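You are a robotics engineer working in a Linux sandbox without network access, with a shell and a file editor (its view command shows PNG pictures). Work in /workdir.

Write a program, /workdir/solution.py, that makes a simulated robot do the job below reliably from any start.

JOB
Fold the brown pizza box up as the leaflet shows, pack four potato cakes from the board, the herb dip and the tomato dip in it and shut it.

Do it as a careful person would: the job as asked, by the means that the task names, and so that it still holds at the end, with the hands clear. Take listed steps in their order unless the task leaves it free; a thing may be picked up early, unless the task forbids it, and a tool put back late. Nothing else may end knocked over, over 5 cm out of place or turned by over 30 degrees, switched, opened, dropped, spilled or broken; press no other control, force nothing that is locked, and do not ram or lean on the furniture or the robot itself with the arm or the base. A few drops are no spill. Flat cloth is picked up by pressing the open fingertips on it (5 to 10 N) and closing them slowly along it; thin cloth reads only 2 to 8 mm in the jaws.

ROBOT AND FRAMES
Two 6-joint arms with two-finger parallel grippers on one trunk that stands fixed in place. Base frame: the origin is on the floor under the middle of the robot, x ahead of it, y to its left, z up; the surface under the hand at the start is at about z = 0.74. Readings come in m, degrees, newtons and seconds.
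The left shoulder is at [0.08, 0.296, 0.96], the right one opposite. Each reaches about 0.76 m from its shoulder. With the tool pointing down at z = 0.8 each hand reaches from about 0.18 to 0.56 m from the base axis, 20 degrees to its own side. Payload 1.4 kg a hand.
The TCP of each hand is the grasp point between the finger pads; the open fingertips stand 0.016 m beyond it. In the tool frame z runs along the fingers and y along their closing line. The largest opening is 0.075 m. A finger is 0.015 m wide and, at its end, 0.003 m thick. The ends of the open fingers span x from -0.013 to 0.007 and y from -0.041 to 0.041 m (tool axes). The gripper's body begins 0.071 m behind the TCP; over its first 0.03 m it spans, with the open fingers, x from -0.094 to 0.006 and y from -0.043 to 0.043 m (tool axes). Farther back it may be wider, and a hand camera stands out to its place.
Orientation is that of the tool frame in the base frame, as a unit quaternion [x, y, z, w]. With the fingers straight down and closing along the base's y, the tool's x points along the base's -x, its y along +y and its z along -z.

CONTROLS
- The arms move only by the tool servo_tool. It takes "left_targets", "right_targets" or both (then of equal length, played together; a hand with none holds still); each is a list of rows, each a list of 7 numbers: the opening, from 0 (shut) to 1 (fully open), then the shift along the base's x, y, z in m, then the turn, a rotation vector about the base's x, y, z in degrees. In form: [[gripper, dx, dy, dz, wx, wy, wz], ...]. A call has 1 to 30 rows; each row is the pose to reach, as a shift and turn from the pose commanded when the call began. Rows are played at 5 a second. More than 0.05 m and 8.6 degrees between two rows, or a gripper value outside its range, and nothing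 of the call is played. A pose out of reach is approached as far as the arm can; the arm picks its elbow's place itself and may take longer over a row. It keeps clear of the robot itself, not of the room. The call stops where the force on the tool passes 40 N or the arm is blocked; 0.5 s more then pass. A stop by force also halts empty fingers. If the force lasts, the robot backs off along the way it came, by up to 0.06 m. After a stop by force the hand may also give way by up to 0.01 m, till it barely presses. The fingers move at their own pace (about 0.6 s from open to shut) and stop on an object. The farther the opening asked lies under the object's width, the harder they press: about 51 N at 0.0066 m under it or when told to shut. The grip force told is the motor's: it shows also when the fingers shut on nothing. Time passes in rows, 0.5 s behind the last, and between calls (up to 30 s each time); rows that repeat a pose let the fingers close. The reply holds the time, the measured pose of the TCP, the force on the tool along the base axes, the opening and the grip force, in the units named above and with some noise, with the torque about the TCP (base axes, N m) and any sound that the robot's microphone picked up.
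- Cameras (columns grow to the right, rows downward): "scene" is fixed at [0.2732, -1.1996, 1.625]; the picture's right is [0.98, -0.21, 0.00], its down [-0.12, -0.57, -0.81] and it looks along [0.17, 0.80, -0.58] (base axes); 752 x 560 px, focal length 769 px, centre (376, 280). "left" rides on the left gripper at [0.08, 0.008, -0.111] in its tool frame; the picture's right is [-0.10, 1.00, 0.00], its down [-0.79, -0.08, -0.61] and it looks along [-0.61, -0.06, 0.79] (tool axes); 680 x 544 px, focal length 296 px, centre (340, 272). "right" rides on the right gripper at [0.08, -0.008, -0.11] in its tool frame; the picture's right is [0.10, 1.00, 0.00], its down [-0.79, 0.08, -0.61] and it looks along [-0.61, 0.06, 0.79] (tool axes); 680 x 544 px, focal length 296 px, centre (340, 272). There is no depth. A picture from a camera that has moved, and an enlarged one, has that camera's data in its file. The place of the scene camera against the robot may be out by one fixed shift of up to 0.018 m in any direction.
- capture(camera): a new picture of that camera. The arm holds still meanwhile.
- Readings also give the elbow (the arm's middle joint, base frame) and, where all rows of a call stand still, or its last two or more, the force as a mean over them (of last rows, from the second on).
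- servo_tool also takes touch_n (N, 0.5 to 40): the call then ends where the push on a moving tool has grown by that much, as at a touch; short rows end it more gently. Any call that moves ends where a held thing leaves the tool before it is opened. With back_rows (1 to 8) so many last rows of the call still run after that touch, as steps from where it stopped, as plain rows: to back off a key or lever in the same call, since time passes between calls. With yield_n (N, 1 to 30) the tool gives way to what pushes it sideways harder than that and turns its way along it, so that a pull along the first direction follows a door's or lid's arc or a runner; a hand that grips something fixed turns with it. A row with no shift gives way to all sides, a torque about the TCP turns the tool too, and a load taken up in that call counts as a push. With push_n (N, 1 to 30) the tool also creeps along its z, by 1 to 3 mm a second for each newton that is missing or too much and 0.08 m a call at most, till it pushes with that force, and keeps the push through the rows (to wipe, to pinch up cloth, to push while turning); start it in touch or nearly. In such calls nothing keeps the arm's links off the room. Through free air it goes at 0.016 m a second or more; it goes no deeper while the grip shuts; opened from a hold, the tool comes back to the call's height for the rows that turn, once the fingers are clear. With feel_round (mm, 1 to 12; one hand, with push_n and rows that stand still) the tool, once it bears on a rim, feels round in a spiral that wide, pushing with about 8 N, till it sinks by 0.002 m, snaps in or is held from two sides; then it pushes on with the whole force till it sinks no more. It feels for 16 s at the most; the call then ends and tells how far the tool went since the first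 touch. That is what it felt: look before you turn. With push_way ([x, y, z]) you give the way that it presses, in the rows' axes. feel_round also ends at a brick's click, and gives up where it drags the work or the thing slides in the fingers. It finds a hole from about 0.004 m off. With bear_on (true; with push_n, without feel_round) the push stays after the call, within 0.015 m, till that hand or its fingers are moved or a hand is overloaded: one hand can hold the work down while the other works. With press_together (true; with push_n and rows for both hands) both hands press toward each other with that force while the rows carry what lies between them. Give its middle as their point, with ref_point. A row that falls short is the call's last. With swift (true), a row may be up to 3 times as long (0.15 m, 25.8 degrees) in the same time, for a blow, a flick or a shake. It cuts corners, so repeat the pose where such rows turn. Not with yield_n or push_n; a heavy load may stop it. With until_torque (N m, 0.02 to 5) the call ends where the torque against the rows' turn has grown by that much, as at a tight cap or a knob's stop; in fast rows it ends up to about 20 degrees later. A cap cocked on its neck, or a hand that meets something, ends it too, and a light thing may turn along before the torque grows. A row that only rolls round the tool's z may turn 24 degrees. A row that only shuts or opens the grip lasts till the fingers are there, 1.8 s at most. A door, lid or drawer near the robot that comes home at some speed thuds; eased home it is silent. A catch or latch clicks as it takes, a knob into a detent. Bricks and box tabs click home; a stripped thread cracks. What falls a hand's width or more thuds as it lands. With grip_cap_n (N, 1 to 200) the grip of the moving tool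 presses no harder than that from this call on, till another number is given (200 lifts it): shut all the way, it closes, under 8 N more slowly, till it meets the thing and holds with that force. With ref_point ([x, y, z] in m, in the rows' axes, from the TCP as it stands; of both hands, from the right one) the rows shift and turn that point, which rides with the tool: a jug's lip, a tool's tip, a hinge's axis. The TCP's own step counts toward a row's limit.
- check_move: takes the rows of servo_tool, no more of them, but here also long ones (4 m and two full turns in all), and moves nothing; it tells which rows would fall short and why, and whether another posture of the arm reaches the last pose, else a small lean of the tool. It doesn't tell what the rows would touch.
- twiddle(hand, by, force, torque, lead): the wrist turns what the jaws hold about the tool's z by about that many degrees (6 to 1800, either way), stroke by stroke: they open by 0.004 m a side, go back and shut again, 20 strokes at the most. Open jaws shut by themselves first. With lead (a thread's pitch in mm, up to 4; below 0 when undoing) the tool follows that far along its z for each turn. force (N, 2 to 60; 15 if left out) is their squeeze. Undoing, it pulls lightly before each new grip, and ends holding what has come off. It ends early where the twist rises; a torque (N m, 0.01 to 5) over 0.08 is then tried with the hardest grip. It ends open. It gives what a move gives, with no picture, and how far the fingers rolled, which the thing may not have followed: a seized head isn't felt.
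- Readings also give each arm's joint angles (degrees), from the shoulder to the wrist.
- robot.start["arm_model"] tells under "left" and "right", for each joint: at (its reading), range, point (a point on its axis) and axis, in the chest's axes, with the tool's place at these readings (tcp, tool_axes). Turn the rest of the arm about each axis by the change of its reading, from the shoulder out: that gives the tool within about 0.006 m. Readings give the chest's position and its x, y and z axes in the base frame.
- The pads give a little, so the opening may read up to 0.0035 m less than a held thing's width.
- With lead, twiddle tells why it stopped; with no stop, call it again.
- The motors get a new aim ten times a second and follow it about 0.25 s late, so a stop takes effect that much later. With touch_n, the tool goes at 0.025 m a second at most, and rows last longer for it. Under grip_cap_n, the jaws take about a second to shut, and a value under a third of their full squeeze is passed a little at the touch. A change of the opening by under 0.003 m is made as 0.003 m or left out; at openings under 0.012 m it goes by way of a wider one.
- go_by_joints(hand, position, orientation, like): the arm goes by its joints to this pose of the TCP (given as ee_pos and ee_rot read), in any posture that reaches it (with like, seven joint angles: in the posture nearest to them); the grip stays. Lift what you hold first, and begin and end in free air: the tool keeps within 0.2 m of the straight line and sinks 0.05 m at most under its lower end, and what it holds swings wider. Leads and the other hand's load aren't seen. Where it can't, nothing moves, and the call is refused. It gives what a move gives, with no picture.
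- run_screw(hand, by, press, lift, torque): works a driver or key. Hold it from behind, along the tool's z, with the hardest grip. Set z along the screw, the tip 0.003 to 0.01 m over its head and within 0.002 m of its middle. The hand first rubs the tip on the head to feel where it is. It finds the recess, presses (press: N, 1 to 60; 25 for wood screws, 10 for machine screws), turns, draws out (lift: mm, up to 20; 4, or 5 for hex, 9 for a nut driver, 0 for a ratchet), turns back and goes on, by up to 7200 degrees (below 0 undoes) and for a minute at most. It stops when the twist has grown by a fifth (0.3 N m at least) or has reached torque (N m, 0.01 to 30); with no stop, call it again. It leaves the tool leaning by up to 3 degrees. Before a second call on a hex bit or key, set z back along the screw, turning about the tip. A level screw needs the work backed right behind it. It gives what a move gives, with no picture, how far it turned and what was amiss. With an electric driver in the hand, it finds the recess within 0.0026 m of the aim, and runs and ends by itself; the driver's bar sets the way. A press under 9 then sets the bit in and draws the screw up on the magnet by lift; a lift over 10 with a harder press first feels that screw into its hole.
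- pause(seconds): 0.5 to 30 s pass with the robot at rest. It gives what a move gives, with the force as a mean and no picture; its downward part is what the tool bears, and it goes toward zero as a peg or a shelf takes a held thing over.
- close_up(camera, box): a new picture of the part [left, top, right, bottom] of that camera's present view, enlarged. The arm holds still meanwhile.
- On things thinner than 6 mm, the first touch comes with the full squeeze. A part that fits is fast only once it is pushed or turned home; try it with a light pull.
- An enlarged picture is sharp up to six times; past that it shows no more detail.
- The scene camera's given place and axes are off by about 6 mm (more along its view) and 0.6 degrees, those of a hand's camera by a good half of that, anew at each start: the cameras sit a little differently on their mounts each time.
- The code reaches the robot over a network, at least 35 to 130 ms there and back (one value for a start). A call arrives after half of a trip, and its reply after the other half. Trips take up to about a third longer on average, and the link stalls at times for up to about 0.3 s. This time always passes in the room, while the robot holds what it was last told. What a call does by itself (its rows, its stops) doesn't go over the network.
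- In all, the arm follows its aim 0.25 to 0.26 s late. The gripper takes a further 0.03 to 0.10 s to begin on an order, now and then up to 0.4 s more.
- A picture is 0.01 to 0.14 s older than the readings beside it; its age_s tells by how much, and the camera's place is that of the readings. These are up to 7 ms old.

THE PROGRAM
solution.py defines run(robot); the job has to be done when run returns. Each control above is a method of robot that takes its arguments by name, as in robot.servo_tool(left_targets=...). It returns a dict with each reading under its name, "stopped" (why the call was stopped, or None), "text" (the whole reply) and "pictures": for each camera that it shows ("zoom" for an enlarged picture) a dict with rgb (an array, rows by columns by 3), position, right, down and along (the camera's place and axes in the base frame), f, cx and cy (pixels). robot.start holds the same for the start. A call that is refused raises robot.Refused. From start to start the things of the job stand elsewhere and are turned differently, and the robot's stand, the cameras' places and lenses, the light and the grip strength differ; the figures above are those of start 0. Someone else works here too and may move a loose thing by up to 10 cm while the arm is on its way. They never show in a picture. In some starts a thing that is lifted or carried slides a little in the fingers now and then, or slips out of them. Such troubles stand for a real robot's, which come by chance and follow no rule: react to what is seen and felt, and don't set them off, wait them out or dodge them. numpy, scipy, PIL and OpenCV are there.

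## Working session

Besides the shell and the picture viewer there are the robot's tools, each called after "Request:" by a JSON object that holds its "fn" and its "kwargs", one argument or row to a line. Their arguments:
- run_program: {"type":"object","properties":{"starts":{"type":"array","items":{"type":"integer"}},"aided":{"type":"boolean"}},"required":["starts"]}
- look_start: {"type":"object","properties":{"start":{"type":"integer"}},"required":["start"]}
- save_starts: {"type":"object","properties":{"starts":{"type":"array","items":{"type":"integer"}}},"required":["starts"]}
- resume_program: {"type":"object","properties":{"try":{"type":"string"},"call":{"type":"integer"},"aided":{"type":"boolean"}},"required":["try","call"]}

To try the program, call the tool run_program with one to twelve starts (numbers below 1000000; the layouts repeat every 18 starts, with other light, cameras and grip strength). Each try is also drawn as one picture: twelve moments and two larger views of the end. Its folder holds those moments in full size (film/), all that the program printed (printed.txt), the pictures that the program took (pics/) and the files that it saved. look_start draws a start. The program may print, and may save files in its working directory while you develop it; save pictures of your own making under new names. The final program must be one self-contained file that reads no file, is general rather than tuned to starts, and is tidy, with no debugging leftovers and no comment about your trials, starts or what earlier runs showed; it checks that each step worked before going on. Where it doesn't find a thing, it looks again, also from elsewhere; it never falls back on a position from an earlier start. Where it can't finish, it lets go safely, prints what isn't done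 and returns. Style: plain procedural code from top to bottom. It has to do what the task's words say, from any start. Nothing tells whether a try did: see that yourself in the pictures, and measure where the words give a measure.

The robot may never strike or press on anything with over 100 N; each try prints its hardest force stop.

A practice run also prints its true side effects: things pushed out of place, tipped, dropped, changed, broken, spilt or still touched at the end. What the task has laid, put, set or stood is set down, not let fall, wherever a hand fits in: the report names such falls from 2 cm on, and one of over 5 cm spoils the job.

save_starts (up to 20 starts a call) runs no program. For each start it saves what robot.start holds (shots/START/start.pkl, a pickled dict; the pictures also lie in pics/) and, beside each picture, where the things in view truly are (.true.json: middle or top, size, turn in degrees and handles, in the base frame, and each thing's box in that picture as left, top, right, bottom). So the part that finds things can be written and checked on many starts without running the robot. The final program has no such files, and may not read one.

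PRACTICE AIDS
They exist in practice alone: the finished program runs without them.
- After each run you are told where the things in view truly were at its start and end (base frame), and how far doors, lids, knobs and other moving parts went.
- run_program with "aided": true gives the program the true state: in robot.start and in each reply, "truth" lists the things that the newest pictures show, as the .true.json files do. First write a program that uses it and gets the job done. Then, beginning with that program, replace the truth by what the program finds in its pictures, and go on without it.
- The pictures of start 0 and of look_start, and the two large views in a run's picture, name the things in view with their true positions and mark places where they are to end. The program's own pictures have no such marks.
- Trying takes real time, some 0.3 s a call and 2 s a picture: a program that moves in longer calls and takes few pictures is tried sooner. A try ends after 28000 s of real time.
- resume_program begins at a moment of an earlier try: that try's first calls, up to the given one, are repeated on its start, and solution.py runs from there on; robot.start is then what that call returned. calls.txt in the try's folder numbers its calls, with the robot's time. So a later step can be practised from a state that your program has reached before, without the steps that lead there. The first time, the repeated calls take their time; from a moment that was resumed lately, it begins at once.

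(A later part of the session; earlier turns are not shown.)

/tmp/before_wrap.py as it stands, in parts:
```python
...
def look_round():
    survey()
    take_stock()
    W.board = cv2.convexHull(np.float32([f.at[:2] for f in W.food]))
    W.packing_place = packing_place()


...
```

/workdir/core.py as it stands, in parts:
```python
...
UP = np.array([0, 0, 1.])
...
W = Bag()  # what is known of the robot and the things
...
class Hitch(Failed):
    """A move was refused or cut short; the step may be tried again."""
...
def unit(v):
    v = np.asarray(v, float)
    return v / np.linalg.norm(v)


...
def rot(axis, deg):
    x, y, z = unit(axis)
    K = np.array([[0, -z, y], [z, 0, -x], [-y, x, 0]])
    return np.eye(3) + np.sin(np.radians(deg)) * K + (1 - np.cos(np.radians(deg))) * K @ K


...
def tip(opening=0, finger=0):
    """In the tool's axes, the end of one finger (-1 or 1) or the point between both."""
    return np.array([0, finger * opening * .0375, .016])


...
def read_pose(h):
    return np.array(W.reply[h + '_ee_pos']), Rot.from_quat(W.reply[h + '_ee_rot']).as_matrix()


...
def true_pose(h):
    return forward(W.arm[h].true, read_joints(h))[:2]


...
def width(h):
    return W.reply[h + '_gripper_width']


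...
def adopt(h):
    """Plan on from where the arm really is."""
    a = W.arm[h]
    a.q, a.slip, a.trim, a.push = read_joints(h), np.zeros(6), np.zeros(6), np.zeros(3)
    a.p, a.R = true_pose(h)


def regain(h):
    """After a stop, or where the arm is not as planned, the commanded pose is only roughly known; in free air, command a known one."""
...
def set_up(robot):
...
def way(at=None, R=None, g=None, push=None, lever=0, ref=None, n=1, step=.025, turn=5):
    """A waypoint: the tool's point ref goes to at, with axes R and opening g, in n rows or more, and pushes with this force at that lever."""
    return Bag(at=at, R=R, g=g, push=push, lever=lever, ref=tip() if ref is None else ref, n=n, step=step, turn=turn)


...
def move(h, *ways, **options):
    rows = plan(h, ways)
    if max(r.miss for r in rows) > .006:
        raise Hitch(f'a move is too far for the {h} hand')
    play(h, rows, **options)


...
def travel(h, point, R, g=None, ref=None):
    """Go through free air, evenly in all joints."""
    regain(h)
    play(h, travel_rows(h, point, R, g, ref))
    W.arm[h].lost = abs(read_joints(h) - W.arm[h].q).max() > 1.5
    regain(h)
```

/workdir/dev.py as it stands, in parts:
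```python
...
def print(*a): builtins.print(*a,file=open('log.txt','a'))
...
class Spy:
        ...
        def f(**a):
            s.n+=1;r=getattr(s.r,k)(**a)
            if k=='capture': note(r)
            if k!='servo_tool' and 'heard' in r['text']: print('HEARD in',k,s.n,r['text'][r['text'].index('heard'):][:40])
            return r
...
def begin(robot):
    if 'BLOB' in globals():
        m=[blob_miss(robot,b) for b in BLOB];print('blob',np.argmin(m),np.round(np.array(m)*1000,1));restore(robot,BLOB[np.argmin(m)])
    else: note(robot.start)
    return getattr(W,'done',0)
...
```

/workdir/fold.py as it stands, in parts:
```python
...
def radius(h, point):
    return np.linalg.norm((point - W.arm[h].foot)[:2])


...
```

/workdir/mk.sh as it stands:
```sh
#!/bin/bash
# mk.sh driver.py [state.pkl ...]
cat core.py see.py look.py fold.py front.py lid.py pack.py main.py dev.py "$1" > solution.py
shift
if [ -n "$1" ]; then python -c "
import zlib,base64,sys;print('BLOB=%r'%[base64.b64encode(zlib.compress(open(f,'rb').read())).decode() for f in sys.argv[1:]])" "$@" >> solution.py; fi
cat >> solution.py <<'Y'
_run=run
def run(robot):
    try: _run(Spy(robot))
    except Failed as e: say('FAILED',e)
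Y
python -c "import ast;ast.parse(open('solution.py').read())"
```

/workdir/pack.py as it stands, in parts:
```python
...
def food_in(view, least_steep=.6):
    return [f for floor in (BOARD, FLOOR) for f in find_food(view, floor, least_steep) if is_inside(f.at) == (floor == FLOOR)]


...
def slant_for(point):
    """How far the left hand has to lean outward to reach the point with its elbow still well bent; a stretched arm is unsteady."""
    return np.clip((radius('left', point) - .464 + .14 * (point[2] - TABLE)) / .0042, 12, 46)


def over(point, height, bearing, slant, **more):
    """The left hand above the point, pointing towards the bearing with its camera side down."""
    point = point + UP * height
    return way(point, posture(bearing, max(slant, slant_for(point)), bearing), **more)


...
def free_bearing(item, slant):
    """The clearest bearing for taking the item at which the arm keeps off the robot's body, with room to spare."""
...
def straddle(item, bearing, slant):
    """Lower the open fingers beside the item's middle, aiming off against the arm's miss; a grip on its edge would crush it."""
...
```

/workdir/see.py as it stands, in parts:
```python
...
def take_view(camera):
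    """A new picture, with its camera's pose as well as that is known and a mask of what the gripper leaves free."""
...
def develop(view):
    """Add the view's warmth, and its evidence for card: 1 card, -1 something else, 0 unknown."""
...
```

Request:
{"fn": "resume_program", "kwargs": {
  "try": "143_start115",
  "call": 1279
}}

```text
start 115: the program ran to its end; ended at 2027 s after 133 calls; force stops 0; side effects: potato cake is still touched; picture: runs/153_start115/film.png
truly, at the start (base frame, m): brown pizza box middle [0.503, -0.127, 0.741], turned 165.0 degrees; potato cake middle [0.532, 0.292, 0.758], turned 98.0 degrees; brown pizza box inside top [0.502, -0.129, 0.743], turned 165.0 degrees; potato cake middle [0.503, 0.211, 0.758], turned 28.0 degrees; potato cake middle [0.584, 0.178, 0.758], turned -112.0 degrees; potato cake middle [0.614, 0.259, 0.758], turned -42.0 degrees; herb dip middle [0.418, 0.243, 0.761], turned 68.0 degrees; tomato dip middle [0.45, 0.323, 0.761], turned 68.0 degrees; brown pizza box right side middle [0.384, -0.096, 0.741], turned to 0.0 degrees (shut 90.0, open 0.0); board middle [0.516, 0.251, 0.744], turned 68.0 degrees; brown pizza box right front ear middle [0.417, 0.027, 0.741], turned to -0.0 degrees (shut 90.0, open 0.0); brown pizza box right back ear middle [0.352, -0.218, 0.741], turned to 0.0 degrees (shut 90.0, open 0.0); brown pizza box front wall middle [0.535, -0.004, 0.741], turned to -0.0 degrees (shut 90.0, open 0.0); brown pizza box back wall middle [0.47, -0.25, 0.741], turned to -0.0 degrees (shut 90.0, open 0.0); brown pizza box right lid wing middle [0.329, -0.343, 0.741], turned to 0.0 degrees (shut 90.0, open 0.0); brown pizza box wall top middle [0.543, 0.024,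 0.741], turned to -0.0 degrees (shut 90.0, open 0.0)
truly, at the end (base frame, m): brown pizza box middle [0.39, -0.082, 0.741], turned -179.0 degrees; potato cake middle [0.421, -0.085, 0.753], turned -30.0 degrees; brown pizza box inside top [0.39, -0.084, 0.743], turned -179.0 degrees; potato cake middle [0.35, -0.083, 0.753], turned 29.0 degrees; potato cake middle [0.585, 0.176, 0.758], turned -117.0 degrees; potato cake middle [0.614, 0.258, 0.758], turned -42.0 degrees; herb dip middle [0.425, -0.139, 0.756], turned 7.0 degrees; tomato dip middle [0.353, -0.14, 0.756], turned -5.0 degrees; board middle [0.516, 0.251, 0.744], turned 68.0 degrees; brown pizza box lid flap middle [0.395, -0.396, 0.887], turned to 51.7 degrees (shut 90.0, open 0.0); brown pizza box wall top middle [0.389, 0.016, 0.792], turned to 91.9 degrees (shut 90.0, open 0.0); brown pizza box inner wall middle [0.389, 0.013, 0.767], turned to 87.3 degrees (shut 90.0, open 0.0); brown pizza box left side middle [0.487, -0.081, 0.767], turned to 89.4 degrees (shut 90.0, open 0.0); brown pizza box right lid wing middle [0.302, -0.305, 0.837], turned to 91.1 degrees (shut 90.0, open 0.0); brown pizza box lid middle [0.394, -0.31, 0.817], turned to -0.8 degrees (shut 90.0, open 0.0); brown pizza box left lid wing middle [0.485, -0.302, 0.836], turned to 93.6 degrees (shut 90.0, open 0.0)
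truly, parts that move: brown pizza box right side turns from 90 (shut) to 0 (open) degrees: 0 at the start, 0 to 0 on the way, 0 at the end; brown pizza box right front ear turns from 90 (shut) to 0 (open) degrees: -0 at the start, -0 to -0 on the way, -0 at the end; brown pizza box right back ear turns from 90 (shut) to 0 (open) degrees: 0 at the start, 0 to 0 on the way, 0 at the end; brown pizza box front wall turns from 90 (shut) to 0 (open) degrees: -0 at the start, -0 to -0 on the way, -0 at the end; brown pizza box back wall turns from 90 (shut) to 0 (open) degrees: -0 at the start, -0 to -0 on the way, -0 at the end; brown pizza box right lid wing turns from 90 (shut) to 0 (open) degrees: 0 at the start, 0 to 91.1 on the way, 91.1 at the end; brown pizza box wall top turns from 90 (shut) to 0 (open) degrees: -0 at the start, -0 to 91.9 on the way, 91.9 at the end; brown pizza box lid flap turns from 90 (shut) to 0 (open) degrees: 51.7 at the start, 51.7 to 51.7 on the way, 51.7 at the end
s]40.7/0.0 [1.2s]40.7/0.1 [1.0s]40.7/0.1 [1.1s]40.7/0.1 | [1.3s]74.7/0.1
air 3.5 5 [3.8s]40.7/0.0 [1.1s]40.7/0.0 [1.1s]40.7/0.1 [1.0s]40.7/0.1 | [1.4s]74.7/0.1
air 3.5 9 [4.6s]40.7/0.0 [1.0s]40.7/0.0 [1.1s]40.7/0.1 [1.0s]40.7/0.1 | [1.4s]74.7/0.0
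air 200 1 [1.0s]39.6/0.0 [1.1s]39.6/0.0 [1.0s]39.6/0.1 [1.1s]39.6/0.0 | [1.4s]74.7/0.0
air 200 2 [1.2s]39.6/0.0 [1.0s]39.6/0.2 [1.1s]39.6/0.1 [1.1s]39.6/0.0 | [1.5s]74.7/0.1
air 200 5 [1.8s]39.6/0.1 [1.0s]39.6/0.1 [1.1s]39.6/0.1 [1.1s]39.6/0.1 | [1.3s]74.7/0.1
air 200 9 [2.6s]39.6/0.1 [1.1s]39.6/0.0 [1.0s]39.6/0.1 [1.1s]39.6/0.0 | [1.4s]74.7/0.1
air shut [5.3s]0.0/18.3 [1.1s]0.0/18.1 [1.1s]0.0/18.4 [1.0s]0.0/18.3 [1.1s]0.0/17.9 [1.1s]0.0/18.3 | [1.7s]75.1/0.1
air steps [1.0s]52.2/0.0 [1.3s]48.8/0.0 [1.3s]45.9/0.0 [1.3s]42.9/0.0 [0.7s]42.9/0.1 [0.8s]40.0/0.1 [0.8s]40.0/0.1 [0.7s]40.0/0.0 [1.4s]75.1/0.0
air steps cap [2.0s]51.1/0.1 [1.3s]48.1/0.1 [1.3s]45.1/0.0 [1.2s]42.2/0.0 [0.8s]42.2/0.1 [0.8s]42.2/0.1 [1.3s]41.1/0.2 [1.2s]40.0/0.1 [1.6s]75.1/0.0
cake 3.5 1 [2.5s]44.0/10.8 [1.1s]42.5/3.6 [1.1s]42.5/2.8 [1.0s]42.5/3.4 | [1.4s]75.1/0.1
cake 3.5 1 [2.4s]45.9/1.8 [1.0s]42.2/3.3 [1.1s]42.2/3.2 [1.1s]42.2/3.4 | [1.3s]75.1/0.1
cake 3.5 2 [3.0s]42.5/5.1 [1.1s]42.2/3.8 [1.0s]42.2/3.2 [1.1s]42.2/3.4 | [1.4s]75.1/0.0
cake 3.5 3 [3.2s]42.2/3.4 [1.0s]42.2/3.0 [1.1s]42.2/3.4 [1.1s]42.2/3.4 | [1.3s]75.1/0.0
cake 3.5 5 [3.4s]42.5/3.0 [1.1s]42.5/3.0 [1.0s]42.5/3.1 [1.1s]42.5/2.4 | [1.4s]75.1/0.0
cake 3.5 7 [3.9s]42.2/3.2 [1.1s]42.2/3.1 [1.1s]42.2/2.5 [1.0s]42.2/3.0 | [1.4s]75.1/0.0
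cake 3.5 9 [4.4s]42.2/2.9 [1.0s]42.2/2.8 [1.1s]42.2/3.2 [1.0s]42.2/2.9 | [1.4s]75.1/0.1
cake 3.5 12 [4.8s]42.2/2.8 [1.0s]42.2/3.4 [1.1s]42.2/2.7 [1.1s]42.2/3.0 | [1.5s]75.1/0.1
steps [1.0s]52.2/0.1 [0.8s]48.8/0.0 [1.3s]45.1/1.3 [0.9s]40.0/5.0! [1.1s]40.0/4.4 [1.4s]75.1/0.1
steps [0.9s]52.2/0.1 [0.8s]48.8/0.0 [1.3s]45.1/0.7 [0.8s]40.0/4.1! [1.0s]40.0/3.5 [1.6s]75.1/0.1
steps [1.0s]52.2/0.1 [1.3s]48.8/0.1 [1.2s]45.1/0.8 [0.8s]40.0/3.7! [1.1s]40.0/4.6 [1.4s]75.1/0.1
steps [0.9s]52.2/0.1 [0.8s]48.8/0.0 [1.3s]45.1/1.3 [0.8s]40.0/3.9! [1.0s]40.0/4.8 [1.4s]75.1/0.2
-0.22, 0.04]
right_ft_torque: [-0.02, -0.01, -0.01]
right_gripper_width: 0.0
right_finger_force: 0.1
right_joint angles: [-53.3, 15.7, 0.0, 90.5, 71.8, 91.0, -4.4]
right_elbow: [0.1148, -0.3731, 1.2142]
left joints allow a turn about the tool's z of: [110.0, -120.0]
chest position: [0.0, 0.0, 0.96]
chest axes: [[1.0, 0.0, 0.0], [0.0, 1.0, 0.0], [0.0, 0.0, 1.0]]
stops so far: 1, the hardest at 40 N
```

```bash
cd /workdir && cat > e27.py <<'E'
def truth_of(item):
    take_view('left')
    I=[x for x in W.last_truth if 'cake' in x['name']]
    p,R=true_pose('left');tp=p+R@tip();fw=unit(R[:,2]*[1,1,0])
    T=min(I,key=lambda x:np.linalg.norm((GAUGE[0]@x['centre']+GAUGE[1]-tp)[:2]));P=GAUGE[0]@T['centre']+GAUGE[1]
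    return f"f{(P-tp)@fw*1000:.0f},z{(P-tp)[2]*1000:.0f},t{T['tilt']:.0f}"
def raw(w,n=1):
    r=W.reply=W.robot.servo_tool(left_targets=[[w/75,0,0,0,0,0,0]]*n,grip_cap_n=200);a=W.arm['left'];a.g=w/75
    if r['stopped']: adopt('left');a.sent=read_pose('left');a.lost=True
    return (r['left_gripper_width']*1000,r['left_finger_force'],bool(r['stopped']))
fmt=lambda rec:'%.1f/%.1f'%rec[:2]+'!'*rec[2]
def approach(item,bearing,slant):
    for height in (.1,.04):
        goal=over(item.at,height,bearing,slant,g=1)
        if height>.05: travel('left',goal.at,goal.R,1)
        else: move('left',goal,way(n=2))
        view = develop(take_view('left'))
        s = [g for g in food_in(view, .3) if g.kind == item.kind and np.linalg.norm((g.at - item.at)[:2]) < (.04 if height>.05 else .016)]
        ahead=rot(UP,bearing)[:,0];doubt=0 if height>.05 else np.interp(slant, (20, 32), (0, 1))
        if s: item.at = s[0].at - doubt * ahead * ((s[0].at - item.at) @ ahead)
        else: raise Hitch('gone')
    straddle(item,bearing,slant)
def run(robot):
    set_up(robot);begin(robot);look_round()
    a=W.arm['left'];RES={}
    for item in sorted([f for f in W.food if f.kind=='cake'],key=lambda f:-radius('left',f.at)):
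        slant=max(slant_for(item.at),16)
        bearing=free_bearing(item,slant)
        for w in (47.5,46.5,45.5,44.5):
            out=[w]
            try:
                approach(item,bearing,slant)
                out+=[fmt(raw(51)),fmt(raw(w,3)),truth_of(item)]
                side=item.at+rot(UP,bearing)[:,1]*-.1-rot(UP,bearing)[:,0]*.05
                move('left',over(item.at,.05,bearing,slant,step=.016),over(side,.05,bearing-25,slant,step=.025),over(item.at,.05,bearing,slant,step=.025),way(n=2))
                out+=[fmt((width('left')*1000,W.reply['left_finger_force'],False)),truth_of(item)]
                move('left',over(item.at,.008,bearing,slant,step=.012),way(n=2),way(g=.8,n=2),over(item.at,.1,bearing,slant))
            except Hitch as e: out.append(str(e)[:60])
            print('C',*out)
        try:
            approach(item,bearing,slant)
            for rep in range(60):
                key=[(51,45.5),(51,44.5),(64,45)][rep%3]
                first=raw(key[0]);rec=raw(key[1],3);RES.setdefault(key,[]).append(rec)
                if rec[0]<42.5 or rec[1]>3.5 or first[2]: print('A',rep,key,fmt(first),fmt(rec))
                raw(64)
                if rec[2] or first[2]: move('left',over(item.at,.04,bearing,slant,g=1));regain('left');straddle(item,bearing,slant)
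            move('left',over(item.at,.1,bearing,slant,g=1))
        except Hitch as e: print('A hitch',e)
    for s,v in RES.items():
        v=np.array(v);print('S',s,len(v),'stops',int(v[:,2].sum()),'w',np.percentile(v[:,0],[0,5,50,95,100]).round(1),'F',np.percentile(v[:,1],[0,5,50,95,100]).round(1))
E
./mk.sh e27.py
```

```text
(no output)
```

Request:
{"fn": "run_program", "kwargs": {
  "starts": [22,57,117,83],
  "aided": true
}}

```text
start 22: the program ran to its end; ended at 1821 s after 2011 calls; force stops 0; side effects: none; picture: runs/154_start22/film.png
truly, at the start (base frame, m): brown pizza box middle [0.509, -0.236, 0.741], turned 158.0 degrees; potato cake middle [0.569, 0.151, 0.758], turned -22.0 degrees; brown pizza box inside top [0.509, -0.237, 0.743], turned 158.0 degrees; potato cake middle [0.482, 0.069, 0.758], turned 48.0 degrees; potato cake middle [0.568, 0.065, 0.758], turned -92.0 degrees; potato cake middle [0.481, 0.155, 0.758], turned 118.0 degrees; herb dip middle [0.391, 0.071, 0.761], turned 88.0 degrees; tomato dip middle [0.393, 0.157, 0.761], turned 88.0 degrees; brown pizza box right side middle [0.396, -0.189, 0.741], turned to 0.0 degrees (shut 90.0, open 0.0); board middle [0.48, 0.111, 0.744], turned 88.0 degrees; brown pizza box right front ear middle [0.445, -0.071, 0.741], turned to -0.0 degrees (shut 90.0, open 0.0); brown pizza box right back ear middle [0.348, -0.306, 0.741], turned to 0.0 degrees (shut 90.0, open 0.0); brown pizza box front wall middle [0.558, -0.118, 0.741], turned to -0.0 degrees (shut 90.0, open 0.0); brown pizza box wall top middle [0.569, -0.091, 0.741], turned to -0.0 degrees (shut 90.0, open 0.0); brown pizza box back wall middle [0.461, -0.353, 0.741], turned to -0.0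 degrees (shut 90.0, open 0.0); brown pizza box inner wall middle [0.58, -0.065, 0.741], turned to 0.0 degrees (shut 90.0, open 0.0)
truly, at the end (base frame, m): brown pizza box middle [0.509, -0.236, 0.741], turned 158.0 degrees; potato cake middle [0.562, 0.074, 0.758], turned -100.0 degrees; brown pizza box inside top [0.509, -0.237, 0.743], turned 158.0 degrees; potato cake middle [0.561, 0.156, 0.758], turned -31.0 degrees; potato cake middle [0.48, 0.082, 0.758], turned 46.0 degrees; potato cake middle [0.481, 0.164, 0.758], turned 131.0 degrees; herb dip middle [0.391, 0.072, 0.761], turned 88.0 degrees; tomato dip middle [0.394, 0.158, 0.761], turned 88.0 degrees; board middle [0.481, 0.112, 0.744], turned 88.0 degrees; brown pizza box lid flap middle [0.369, -0.574, 0.741], turned to 0.0 degrees (shut 90.0, open 0.0); brown pizza box right lid wing middle [0.309, -0.426, 0.741], turned to 0.0 degrees (shut 90.0, open 0.0); brown pizza box right front ear middle [0.445, -0.071, 0.741], turned to -0.0 degrees (shut 90.0, open 0.0); brown pizza box inner wall middle [0.58, -0.065, 0.741], turned to 0.0 degrees (shut 90.0, open 0.0); brown pizza box lid middle [0.414, -0.466, 0.741], turned to 0.0 degrees (shut 90.0, open 0.0); brown pizza box wall top middle [0.569, -0.091, 0.741], turned to -0.0 degrees (shut 90.0, open 0.0); brown pizza box front wall middle [0.558, -0.118, 0.741], turned to -0.0 degrees (shut 90.0, open 0.0)
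truly, parts that move: brown pizza box right side turns from 90 (shut) to 0 (open) degrees: 0 at the start, 0 to 0 on the way, 0 at the end; brown pizza box right front ear turns from 90 (shut) to 0 (open) degrees: -0 at the start, -0 to -0 on the way, -0 at the end; brown pizza box right back ear turns from 90 (shut) to 0 (open) degrees: 0 at the start, 0 to 0 on the way, 0 at the end; brown pizza box front wall turns from 90 (shut) to 0 (open) degrees: -0 at the start, -0 to -0 on the way, -0 at the end; brown pizza box wall top turns from 90 (shut) to 0 (open) degrees: -0 at the start, -0 to -0 on the way, -0 at the end; brown pizza box back wall turns from 90 (shut) to 0 (open) degrees: -0 at the start, -0 to -0 on the way, -0 at the end; brown pizza box inner wall turns from 90 (shut) to 0 (open) degrees: 0 at the start, 0 to 0 on the way, 0 at the end; brown pizza box right lid wing turns from 90 (shut) to 0 (open) degrees: 0 at the start, 0 to 0 on the way, 0 at the end

start 57: the program ran to its end; ended at 1262 s after 1625 calls; force stops 0; side effects: none; picture: runs/154_start57/film.png
truly, at the start (base frame, m): brown pizza box middle [0.457, -0.194, 0.741], turned 170.0 degrees; potato cake middle [0.482, 0.121, 0.758], turned -156.0 degrees; brown pizza box inside top [0.457, -0.195, 0.743], turned 170.0 degrees; potato cake middle [0.421, 0.182, 0.758], turned 134.0 degrees; potato cake middle [0.485, 0.242, 0.758], turned -86.0 degrees; potato cake middle [0.546, 0.181, 0.758], turned -16.0 degrees; herb dip middle [0.55, 0.305, 0.761], turned -46.0 degrees; tomato dip middle [0.609, 0.243, 0.761], turned -46.0 degrees; brown pizza box right front ear middle [0.359, -0.047, 0.741], turned to -0.0 degrees (shut 90.0, open 0.0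); brown pizza box right side middle [0.337, -0.173, 0.741], turned to 0.0 degrees (shut 90.0, open 0.0); board middle [0.516, 0.213, 0.744], turned -46.0 degrees; brown pizza box front wall middle [0.479, -0.068, 0.741], turned to -0.0 degrees (shut 90.0, open 0.0); brown pizza box wall top middle [0.484, -0.04, 0.741], turned to -0.0 degrees (shut 90.0, open 0.0); brown pizza box inner wall middle [0.489, -0.012, 0.741], turned to 0.0 degrees (shut 90.0, open 0.0); brown pizza box right back ear middle [0.316, -0.298, 0.741], turned to 0.0 degrees (shut 90.0, open 0.0); brown pizza box back wall middle [0.436, -0.319, 0.741], turned to -0.0 degrees (shut 90.0, open 0.0)
truly, at the end (base frame, m): brown pizza box middle [0.457, -0.194, 0.741], turned 170.0 degrees; potato cake middle [0.485, 0.241, 0.758], turned -82.0 degrees; brown pizza box inside top [0.457, -0.195, 0.743], turned 170.0 degrees; potato cake middle [0.405, 0.188, 0.758], turned 144.0 degrees; potato cake middle [0.492, 0.145, 0.773], turned 158.0 degrees; herb dip middle [0.55, 0.305, 0.761], turned -46.0 degrees; board middle [0.516, 0.213, 0.744], turned -46.0 degrees; brown pizza box inner wall middle [0.489, -0.012, 0.741], turned to 0.0 degrees (shut 90.0, open 0.0); brown pizza box right lid wing middle [0.304, -0.424, 0.741], turned to 0.0 degrees (shut 90.0, open 0.0); brown pizza box wall top middle [0.484, -0.04, 0.741], turned to -0.0 degrees (shut 90.0, open 0.0); brown pizza box right front ear middle [0.359, -0.047, 0.741], turned to -0.0 degrees (shut 90.0, open 0.0); brown pizza box lid flap middle [0.395, -0.555, 0.741], turned to 0.0 degrees (shut 90.0, open 0.0); brown pizza box front wall middle [0.479, -0.068, 0.741], turned to -0.0 degrees (shut 90.0, open 0.0); brown pizza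 box lid middle [0.415, -0.439, 0.741], turned to 0.0 degrees (shut 90.0, open 0.0); brown pizza box right back ear middle [0.316, -0.298, 0.741], turned to 0.0 degrees (shut 90.0, open 0.0); brown pizza box left lid wing middle [0.525, -0.462, 0.741], turned to 0.0 degrees (shut 90.0, open 0.0)
truly, parts that move: brown pizza box right front ear turns from 90 (shut) to 0 (open) degrees: -0 at the start, -0 to -0 on the way, -0 at the end; brown pizza box right side turns from 90 (shut) to 0 (open) degrees: 0 at the start, 0 to 0 on the way, 0 at the end; brown pizza box front wall turns from 90 (shut) to 0 (open) degrees: -0 at the start, -0 to -0 on the way, -0 at the end; brown pizza box wall top turns from 90 (shut) to 0 (open) degrees: -0 at the start, -0 to -0 on the way, -0 at the end; brown pizza box inner wall turns from 90 (shut) to 0 (open) degrees: 0 at the start, 0 to 0 on the way, 0 at the end; brown pizza box right back ear turns from 90 (shut) to 0 (open) degrees: 0 at the start, 0 to 0 on the way, 0 at the end; brown pizza box back wall turns from 90 (shut) to 0 (open) degrees: -0 at the start, -0 to -0 on the way, -0 at the end; brown pizza box right lid wing turns from 90 (shut) to 0 (open) degrees: 0 at the start, 0 to 0 on the way, 0 at the end

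start 117: the program ran to its end; ended at 1790 s after 2130 calls; force stops 0; side effects: none; picture: runs/154_start117/film.png
truly, at the start (base frame, m): brown pizza box middle [0.489, -0.259, 0.741], turned 173.0 degrees; potato cake middle [0.404, 0.014, 0.758], turned 162.0 degrees; brown pizza box inside top [0.489, -0.261, 0.743], turned 173.0 degrees; potato cake middle [0.492, 0.016, 0.758], turned -58.0 degrees; potato cake middle [0.399, 0.1, 0.758], turned 92.0 degrees; potato cake middle [0.486, 0.101, 0.758], turned -128.0 degrees; herb dip middle [0.577, 0.105, 0.761], turned -88.0 degrees; tomato dip middle [0.58, 0.019, 0.761], turned -88.0 degrees; brown pizza box right front ear middle [0.384, -0.118, 0.741], turned to -0.0 degrees (shut 90.0, open 0.0); brown pizza box right side middle [0.368, -0.244, 0.741], turned to 0.0 degrees (shut 90.0, open 0.0); brown pizza box front wall middle [0.505, -0.133, 0.741], turned to -0.0 degrees (shut 90.0, open 0.0); brown pizza box wall top middle [0.509, -0.104, 0.741], turned to -0.0 degrees (shut 90.0, open 0.0); brown pizza box inner wall middle [0.512, -0.076, 0.741], turned to 0.0 degrees (shut 90.0, open 0.0); brown pizza box right back ear middle [0.352, -0.37, 0.741], turned to 0.0 degrees (shut 90.0, open 0.0); brown pizza box back wall middle [0.473, -0.386, 0.741], turned to -0.0 degrees (shut 90.0, open 0.0); board middle [0.49, 0.059, 0.744], turned -88.0 degrees
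truly, at the end (base frame, m): brown pizza box middle [0.489, -0.259, 0.741], turned 173.0 degrees; potato cake middle [0.486, 0.017, 0.758], turned -49.0 degrees; potato cake middle [0.489, 0.114, 0.758], turned -130.0 degrees; potato cake middle [0.402, 0.022, 0.758], turned 155.0 degrees; potato cake middle [0.397, 0.106, 0.758], turned 104.0 degrees; tomato dip middle [0.58, 0.02, 0.761], turned -88.0 degrees; board middle [0.491, 0.059, 0.744], turned -88.0 degrees; brown pizza box inner wall middle [0.512, -0.076, 0.741], turned to 0.0 degrees (shut 90.0, open 0.0); brown pizza box right lid wing middle [0.346, -0.496, 0.741], turned to 0.0 degrees (shut 90.0, open 0.0); brown pizza box right front ear middle [0.384, -0.118, 0.741], turned to -0.0 degrees (shut 90.0, open 0.0); brown pizza box wall top middle [0.509, -0.104, 0.741], turned to -0.0 degrees (shut 90.0, open 0.0); brown pizza box front wall middle [0.505, -0.133, 0.741], turned to -0.0 degrees (shut 90.0, open 0.0); brown pizza box lid flap middle [0.443, -0.623, 0.741], turned to 0.0 degrees (shut 90.0, open 0.0); brown pizza box right back ear middle [0.352, -0.37, 0.741], turned to 0.0 degrees (shut 90.0, open 0.0); brown pizza box lid middle [0.458, -0.507, 0.741], turned to 0.0 degrees (shut 90.0, open 0.0); brown pizza box back wall middle [0.473, -0.386, 0.741], turned to -0.0 degrees (shut 90.0, open 0.0)
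truly, parts that move: brown pizza box right front ear turns from 90 (shut) to 0 (open) degrees: -0 at the start, -0 to -0 on the way, -0 at the end; brown pizza box right side turns from 90 (shut) to 0 (open) degrees: 0 at the start, 0 to 0 on the way, 0 at the end; brown pizza box front wall turns from 90 (shut) to 0 (open) degrees: -0 at the start, -0 to -0 on the way, -0 at the end; brown pizza box wall top turns from 90 (shut) to 0 (open) degrees: -0 at the start, -0 to -0 on the way, -0 at the end; brown pizza box inner wall turns from 90 (shut) to 0 (open) degrees: 0 at the start, 0 to 0 on the way, 0 at the end; brown pizza box right back ear turns from 90 (shut) to 0 (open) degrees: 0 at the start, 0 to 0 on the way, 0 at the end; brown pizza box back wall turns from 90 (shut) to 0 (open) degrees: -0 at the start, -0 to -0 on the way, -0 at the end; brown pizza box right lid wing turns from 90 (shut) to 0 (open) degrees: 0 at the start, 0 to 0 on the way, 0 at the end

start 83: the program ran to its end; ended at 2433 s after 2882 calls; force stops 0; side effects: none; picture: runs/154_start83/film.png
truly, at the start (base frame, m): brown pizza box middle [0.523, -0.253, 0.741], turned 150.0 degrees; potato cake middle [0.617, 0.015, 0.758], turned -104.0 degrees; brown pizza box inside top [0.522, -0.254, 0.743], turned 150.0 degrees; potato cake middle [0.551, 0.121, 0.758], turned 106.0 degrees; potato cake middle [0.636, 0.099, 0.758], turned -34.0 degrees; potato cake middle [0.533, 0.037, 0.758], turned 36.0 degrees; herb dip middle [0.444, 0.058, 0.761], turned 76.0 degrees; tomato dip middle [0.465, 0.142, 0.761], turned 76.0 degrees; brown pizza box right side middle [0.417, -0.191, 0.741], turned to 0.0 degrees (shut 90.0, open 0.0); brown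 pizza box right front ear middle [0.482, -0.081, 0.741], turned to -0.0 degrees (shut 90.0, open 0.0); brown pizza box right back ear middle [0.354, -0.301, 0.741], turned to 0.0 degrees (shut 90.0, open 0.0); brown pizza box front wall middle [0.587, -0.143, 0.741], turned to -0.0 degrees (shut 90.0, open 0.0); brown pizza box back wall middle [0.459, -0.363, 0.741], turned to -0.0 degrees (shut 90.0, open 0.0); brown pizza box wall top middle [0.602, -0.118, 0.741], turned to -0.0 degrees (shut 90.0, open 0.0); brown pizza box right lid wing middle [0.299, -0.414, 0.741], turned to 0.0 degrees (shut 90.0, open 0.0); board middle [0.54, 0.079, 0.744], turned 76.0 degrees
truly, at the end (base frame, m): brown pizza box middle [0.523, -0.253, 0.741], turned 150.0 degrees; potato cake middle [0.591, 0.03, 0.758], turned -94.0 degrees; brown pizza box inside top [0.522, -0.254, 0.743], turned 150.0 degrees; potato cake middle [0.633, 0.094, 0.758], turned -36.0 degrees; potato cake middle [0.526, 0.041, 0.758], turned 47.0 degrees; potato cake middle [0.548, 0.12, 0.758], turned 116.0 degrees; herb dip middle [0.445, 0.058, 0.761], turned 76.0 degrees; tomato dip middle [0.466, 0.141, 0.761], turned 76.0 degrees; board middle [0.541, 0.078, 0.744], turned 76.0 degrees; brown pizza box right front ear middle [0.482, -0.081, 0.741], turned to -0.0 degrees (shut 90.0, open 0.0); brown pizza box lid flap middle [0.338, -0.569, 0.741], turned to 0.0 degrees (shut 90.0, open 0.0); brown pizza box inner wall middle [0.616, -0.093, 0.741], turned to 0.0 degrees (shut 90.0, open 0.0); brown pizza box wall top middle [0.602, -0.118, 0.741], turned to -0.0 degrees (shut 90.0, open 0.0); brown pizza box right lid wing middle [0.299, -0.414, 0.741], turned to 0.0 degrees (shut 90.0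, open 0.0); brown pizza box front wall middle [0.587, -0.143, 0.741], turned to -0.0 degrees (shut 90.0, open 0.0); brown pizza box lid middle [0.397, -0.468, 0.741], turned to -0.0 degrees (shut 90.0, open 0.0)
truly, parts that move: brown pizza box right side turns from 90 (shut) to 0 (open) degrees: 0 at the start, 0 to 0 on the way, 0 at the end; brown pizza box right front ear turns from 90 (shut) to 0 (open) degrees: -0 at the start, -0 to -0 on the way, -0 at the end; brown pizza box right back ear turns from 90 (shut) to 0 (open) degrees: 0 at the start, 0 to 0 on the way, 0 at the end; brown pizza box front wall turns from 90 (shut) to 0 (open) degrees: -0 at the start, -0 to -0 on the way, -0 at the end; brown pizza box back wall turns from 90 (shut) to 0 (open) degrees: -0 at the start, -0 to -0 on the way, -0 at the end; brown pizza box wall top turns from 90 (shut) to 0 (open) degrees: -0 at the start, -0 to -0 on the way, -0 at the end; brown pizza box right lid wing turns from 90 (shut) to 0 (open) degrees: 0 at the start, 0 to 0 on the way, 0 at the end; brown pizza box lid flap turns from 90 (shut) to 0 (open) degrees: 0 at the start, 0 to 0 on the way, 0 at the end
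```

```bash
cd /workdir; for d in runs/154_*; do echo ${d#runs/}; grep "^[ASC] " $d/log.txt; done
```

```text
154_start117
C 47.5 50.9/0.0 47.1/0.5 f2,z3,t0 47.1/0.7 f1,z3,t0
C 46.5 50.9/0.0 45.2/0.9 f2,z2,t0 45.2/1.3 f2,z2,t1
C 45.5 50.9/0.0 44.5/2.0! f1,z1,t0 44.5/2.0 f1,z2,t0
C 44.5 50.5/0.1 44.3/0.3! f3,z2,t0 44.6/1.8 f3,z1,t1
C 47.5 50.9/0.1 47.1/0.2 f4,z6,t0 47.1/1.1 f4,z6,t0
C 46.5 50.9/0.0 44.8/1.0 f2,z3,t0 44.8/1.2 f2,z4,t1
C 45.5 50.7/0.2 44.5/0.6! f2,z5,t0 44.5/0.9 f2,z6,t0
C 44.5 50.9/0.1 44.3/1.2! f2,z4,t0 44.3/1.8 f2,z4,t0
A 40 (51, 44.5) 50.5/0.1 43.7/4.9!
C 47.5 50.9/0.0 47.1/0.5! f0,z3,t0 47.1/0.7 f0,z3,t0
C 46.5 50.9/0.1 45.6/0.9! f2,z3,t0 45.6/1.5 f2,z3,t0
C 45.5 50.5/0.1 44.6/1.5! f1,z2,t0 44.6/1.8 f1,z2,t0
C 44.5 50.5/0.1 43.3/1.4! f3,z4,t0 43.3/2.1 f2,z4,t0
C 47.5 50.7/0.1 45.8/0.8! f2,z4,t0 46.0/0.9 f2,z4,t0
C 46.5 50.9/0.2 45.2/1.3! f3,z3,t0 45.2/1.6 f2,z3,t0
C 45.5 50.9/0.1 44.6/2.1! f4,z4,t0 44.8/1.6 f4,z4,t0
C 44.5 50.7/0.0 43.5/2.3! f4,z5,t0 43.3/2.1 f4,z5,t0
S (51, 45.5) 80 stops 36 w [43.9 44.1 45.3 46.  46.4] F [0.  0.  1.  2.4 3. ]
S (51, 44.5) 80 stops 49 w [42.8 43.3 44.3 44.6 45.6] F [0.  0.2 1.5 2.7 4.9]
S (64, 45) 80 stops 19 w [43.9 44.6 45.2 45.4 46.2] F [0.  0.1 1.  2.3 3.1]
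154_start22
C 47.5 51.4/0.1 47.5/0.5! f-1,z1,t0 47.5/0.6 f-0,z1,t1
C 46.5 50.6/0.1 46.8/0.6! f-0,z-2,t0 46.8/0.7 f-0,z-2,t0
C 45.5 50.9/0.1 44.6/1.9! f0,z1,t0 44.6/1.7 f-0,z2,t1
C 44.5 50.6/0.1 44.9/1.1 f1,z3,t0 44.9/1.4 f1,z2,t0
A 18 (51, 45.5) 51.6/0.1 46.1/3.7
C 47.5 50.9/0.0 47.0/0.2 f0,z1,t0 47.0/0.6 f-0,z1,t1
C 46.5 50.9/0.1 46.3/0.9! f3,z4,t0 46.3/0.9 f3,z4,t1
C 45.5 50.9/0.1 44.9/2.0! f2,z2,t0 45.1/1.4 f1,z2,t0
C 44.5 50.9/0.1 44.2/1.9! f3,z4,t0 43.9/2.1 f2,z4,t1
A 13 (51, 44.5) 50.6/0.2 44.2/3.8!
C 47.5 50.9/0.1 47.0/0.9 f2,z3,t0 47.5/2.1 f2,z2,t0
C 46.5 50.9/0.0 44.6/1.4 f2,z3,t0 47.8/0.1 f0,z-40,t0
C 45.5 50.6/0.1 43.9/1.8! f2,z2,t0 43.9/1.8 f1,z2,t0
C 44.5 50.9/0.1 43.7/2.0! f1,z4,t0 43.7/1.8 f1,z5,t0
A 1 (51, 44.5) 50.6/0.1 43.4/5.6!
C 47.5 50.9/0.1 46.3/1.4! f4,z4,t0 46.3/1.2 f4,z4,t0
C 46.5 50.9/0.1 46.1/1.1! f4,z4,t0 46.1/1.6 f3,z5,t0
C 45.5 50.9/0.4 44.9/1.5! f4,z2,t0 44.9/2.0 f4,z3,t0
C 44.5 50.9/0.0 44.4/2.0! f3,z4,t0 44.4/1.9 f4,z4,t0
S (51, 45.5) 80 stops 27 w [43.7 43.9 45.4 46.6 46.6] F [0.  0.  0.9 2.2 3.7]
S (51, 44.5) 80 stops 43 w [43.  43.2 44.4 44.9 45.6] F [0.  0.1 1.4 3.1 5.6]
S (64, 45) 80 stops 21 w [43.4 44.6 45.1 45.4 46.1] F [0.  0.2 1.  2.3 2.7]
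154_start57
C 47.5 gone
C 46.5 gone
C 45.5 gone
C 44.5 gone
A hitch gone
C 47.5 51.0/0.2 48.0/0.3 f-3,z4,t0 48.0/0.1 f-0,z-42,t0
C 46.5 gone
C 45.5 gone
C 44.5 gone
A hitch gone
C 47.5 51.0/0.0 48.6/0.1 f0,z4,t0 47.4/0.1 f3,z-42,t0
C 46.5 51.0/0.0 45.3/0.8! f-0,z3,t0 45.3/1.0 f-1,z4,t0
C 45.5 51.0/0.1 45.0/1.4! f-1,z1,t0 44.7/1.0 f-1,z2,t0
C 44.5 50.7/0.1 42.9/2.7! f-0,z4,t0 42.9/1.9 f-1,z4,t0
C 47.5 51.0/0.0 47.1/1.2! f0,z6,t0 47.1/0.8 f-1,z6,t0
C 46.5 51.0/0.0 45.0/1.5! f0,z3,t0 45.0/1.7 f1,z3,t0
C 45.5 51.0/0.1 45.6/0.6! f-0,z4,t0 45.6/0.9 f-0,z5,t0
C 44.5 50.7/0.4 43.8/1.4! f-0,z4,t0 43.8/1.2 f-1,z4,t0
S (51, 45.5) 40 stops 30 w [43.8 43.8 44.4 44.7 45.3] F [0.5 0.9 1.3 1.9 2.1]
S (51, 44.5) 40 stops 38 w [42.6 42.6 44.1 44.4 45.6] F [0.1 0.8 1.4 2.4 2.6]
S (64, 45) 40 stops 36 w [43.5 43.5 44.1 45.  45. ] F [0.3 0.8 1.3 2.  2.3]
154_start83
C 47.5 gone
C 46.5 51.1/0.0 44.8/1.2 f-3,z4,t0 44.8/1.6 f-4,z3,t0
C 45.5 50.8/0.0 44.4/1.2! f2,z2,t0 44.4/1.3 f1,z2,t0
C 44.5 50.8/0.1 43.7/2.6! f1,z2,t0 43.7/2.1 f0,z2,t0
C 47.5 51.1/0.1 47.3/1.2! f1,z2,t0 47.3/0.6 f1,z2,t2
C 46.5 51.1/0.1 45.8/1.0! f-1,z3,t0 45.8/1.8 f-2,z3,t1
C 45.5 the fingers do not get round the cake
C 44.5 the fingers do not get round the cake
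A 13 (51, 44.5) 50.8/0.1 42.7/3.8!
A 23 (64, 45) 64.0/0.0 43.4/3.6!
A 38 (64, 45) 64.0/0.1 43.0/3.6!
A 52 (51, 44.5) 51.1/0.2 42.0/3.8!
C 47.5 51.1/0.1 47.3/0.4 f-3,z-1,t0 47.3/1.2 f-2,z-0,t1
C 46.5 51.1/0.1 45.8/1.3! f2,z2,t0 45.8/1.3 f1,z2,t1
C 45.5 50.8/0.1 44.4/2.4! f3,z4,t0 44.4/2.3 f2,z4,t0
C 44.5 51.1/0.0 44.4/2.3! f2,z1,t0 44.4/2.2 f0,z1,t0
A 7 (51, 44.5) 50.4/0.1 42.3/4.0!
A 26 (64, 45) 64.0/0.1 44.1/3.7!
C 47.5 50.8/0.2 46.2/0.7! f0,z-0,t0 46.2/1.5 f-0,z0,t1
C 46.5 51.1/0.1 45.8/1.4! f1,z0,t0 45.8/1.7 f1,z0,t1
C 45.5 50.8/0.0 44.1/3.1! f3,z3,t0 44.1/2.9 f3,z4,t1
C 44.5 51.1/0.1 44.4/2.5! f2,z4,t0 44.4/1.7 f1,z4,t0
A 10 (51, 44.5) 50.8/0.0 43.0/3.6!
A 43 (51, 44.5) 50.8/0.0 43.7/4.0!
S (51, 45.5) 80 stops 53 w [43.4 43.7 44.8 45.8 46.5] F [0.  0.4 1.8 2.8 3.2]
S (51, 44.5) 80 stops 70 w [42.  42.7 44.1 44.8 45.8] F [0.8 1.2 2.1 3.6 4. ]
S (64, 45) 80 stops 66 w [43.  43.4 44.4 45.8 46.5] F [0.  0.4 1.8 3.3 3.7]
```

```bash
cd /workdir && ls && cat final.sh mk.sh && wc -l core.py see.py look.py fold.py front.py lid.py pack.py main.py && diff old/c16a/pack.py pack.py
```

```text
L.pkl
LAY.pkl
core.py
dev.py
e0.py
e1.py
e10.py
e11.py
e12.py
e13.py
e14.py
e15.py
e16.py
e17.py
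e18.py
e19.py
e2.py
e20.py
e21.py
e22.py
e23.py
e24.py
e25.py
e26.py
e27.py
e3.py
e4.py
e5.py
e6.py
e7.py
e8.py
e9.py
ends.py
final.sh
fold.py
front.py
held.py
held2.py
last.sh
lg.sh
lg2.sh
lid.py
look.py
lr.sh
main.py
mk.sh
mke12.sh
moved.py
offc.py
old
pack.py
pics
pr.sh
runs
see.py
sheet.py
shots
solution.py
start0
t10.py
t11.py
t12.py
t13.py
t14.py
t15.py
t16.py
t17.py
t18.py
t19.py
t20.py
t21.py
t22.py
t23.py
t24.py
t25.py
t26.py
t27.py
t28.py
t29.py
t4.py
t5.py
t5b.py
t9.py
tools.py
v
#!/bin/bash
cat core.py see.py look.py fold.py front.py lid.py pack.py main.py | grep -v '#DEV' > solution.py
python - <<'P'
import ast,builtins,collections
src=open('solution.py').read();t=ast.parse(src)
top=set()
for n in t.body:
    if isinstance(n,(ast.FunctionDef,ast.ClassDef)): top.add(n.name)
    elif isinstance(n,ast.Assign): top|={x.id for g in n.targets for x in ast.walk(g) if isinstance(x,ast.Name)}
    elif isinstance(n,(ast.Import,ast.ImportFrom)): top|={(a.asname or a.name) for a in n.names}
loads=collections.Counter(x.id for x in ast.walk(t) if isinstance(x,ast.Name) and isinstance(x.ctx,ast.Load))
print('unused top:',[n for n in top if not loads[n] and n!='run'])
for f in t.body:
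    if isinstance(f,ast.FunctionDef):
        st={x.id for x in ast.walk(f) if isinstance(x,ast.Name) and isinstance(x.ctx,ast.Store)}|{x.arg for x in ast.walk(f) if isinstance(x,ast.arg)}|{x.name for x in ast.walk(f) if isinstance(x,(ast.FunctionDef,ast.ExceptHandler)) and x is not f and x.name}
        ld={x.id for x in ast.walk(f) if isinstance(x,ast.Name) and isinstance(x.ctx,ast.Load)}
        if st-ld-{'_','attempt'}: print(f.name,'unused',st-ld-{'_','attempt'})
        if ld-st-top-set(dir(builtins)): print(f.name,'UNDEFINED',ld-st-top-set(dir(builtins)))
        sh={n for n in st&top}
        if sh: print(f.name,'shadows',sh)
print(len(src.splitlines()),'lines, longest',max(map(len,src.splitlines())))
P
#!/bin/bash
# mk.sh driver.py [state.pkl ...]
cat core.py see.py look.py fold.py front.py lid.py pack.py main.py dev.py "$1" > solution.py
shift
if [ -n "$1" ]; then python -c "
import zlib,base64,sys;print('BLOB=%r'%[base64.b64encode(zlib.compress(open(f,'rb').read())).decode() for f in sys.argv[1:]])" "$@" >> solution.py; fi
cat >> solution.py <<'Y'
_run=run
def run(robot):
    try: _run(Spy(robot))
    except Failed as e: say('FAILED',e)
Y
python -c "import ast;ast.parse(open('solution.py').read())"
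  313 core.py
  358 see.py
   98 look.py
  285 fold.py
  171 front.py
  128 lid.py
  205 pack.py
   76 main.py
 1634 total
100a101,114
> def straddle(item, bearing, slant):
>     """Lower the open fingers beside the item's middle, aiming off against the arm's miss; a grip on its edge would crush it."""
>     aim = item.at
>     move('left', over(aim, .04, bearing, slant))
>     for height in (.025, .007, .007, .007, .007):
>         move('left', over(aim, height, bearing, slant, step=.009), way(n=2))
>         miss = fingertip('left') - item.at - UP * height
>         print('  miss', sq((rot(UP, bearing).T @ miss * 1000).round().astype(int))) if height < .01 and abs(miss).max() > .0035 else 0  #DEV
>         if height < .01 and abs(miss[2]) < .004 and np.linalg.norm(miss[:2]) < .007:
>             return
>         aim = aim - .6 * miss
>     raise Hitch(f'the fingers do not get round the {item.kind}')
> 
> 
119,125c133,135
<     move('left', over(item.at, .04, bearing, slant), over(item.at, .025, bearing, slant, step=.012), way(n=2))
<     e1 = rot(UP, bearing).T @ (fingertip('left') - item.at - UP * .025) * 1000  #DEV
<     trim('left')
<     move('left', over(item.at, .007, bearing, slant, step=.009), way(n=2), way(g=handling.jaws / .075, n=9), grip_cap_n=handling.squeeze)
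<     trim('left', 0)
<     e2 = rot(UP, bearing).T @ (fingertip('left') - item.at - UP * .007) * 1000  #DEV
<     print(f"g{item.kind[0]}{width('left')*1000:.1f}/{W.reply['left_finger_force']}", *[f's{slant:.0f}', e1.round(), e2.round()] * LOUD[0])  #DEV
---
>     straddle(item, bearing, slant)
>     move('left', way(g=handling.jaws / .075, n=9), grip_cap_n=handling.squeeze)
>     print(f"g{item.kind[0]}{width('left')*1000:.1f}/{W.reply['left_finger_force']}")  #DEV
```

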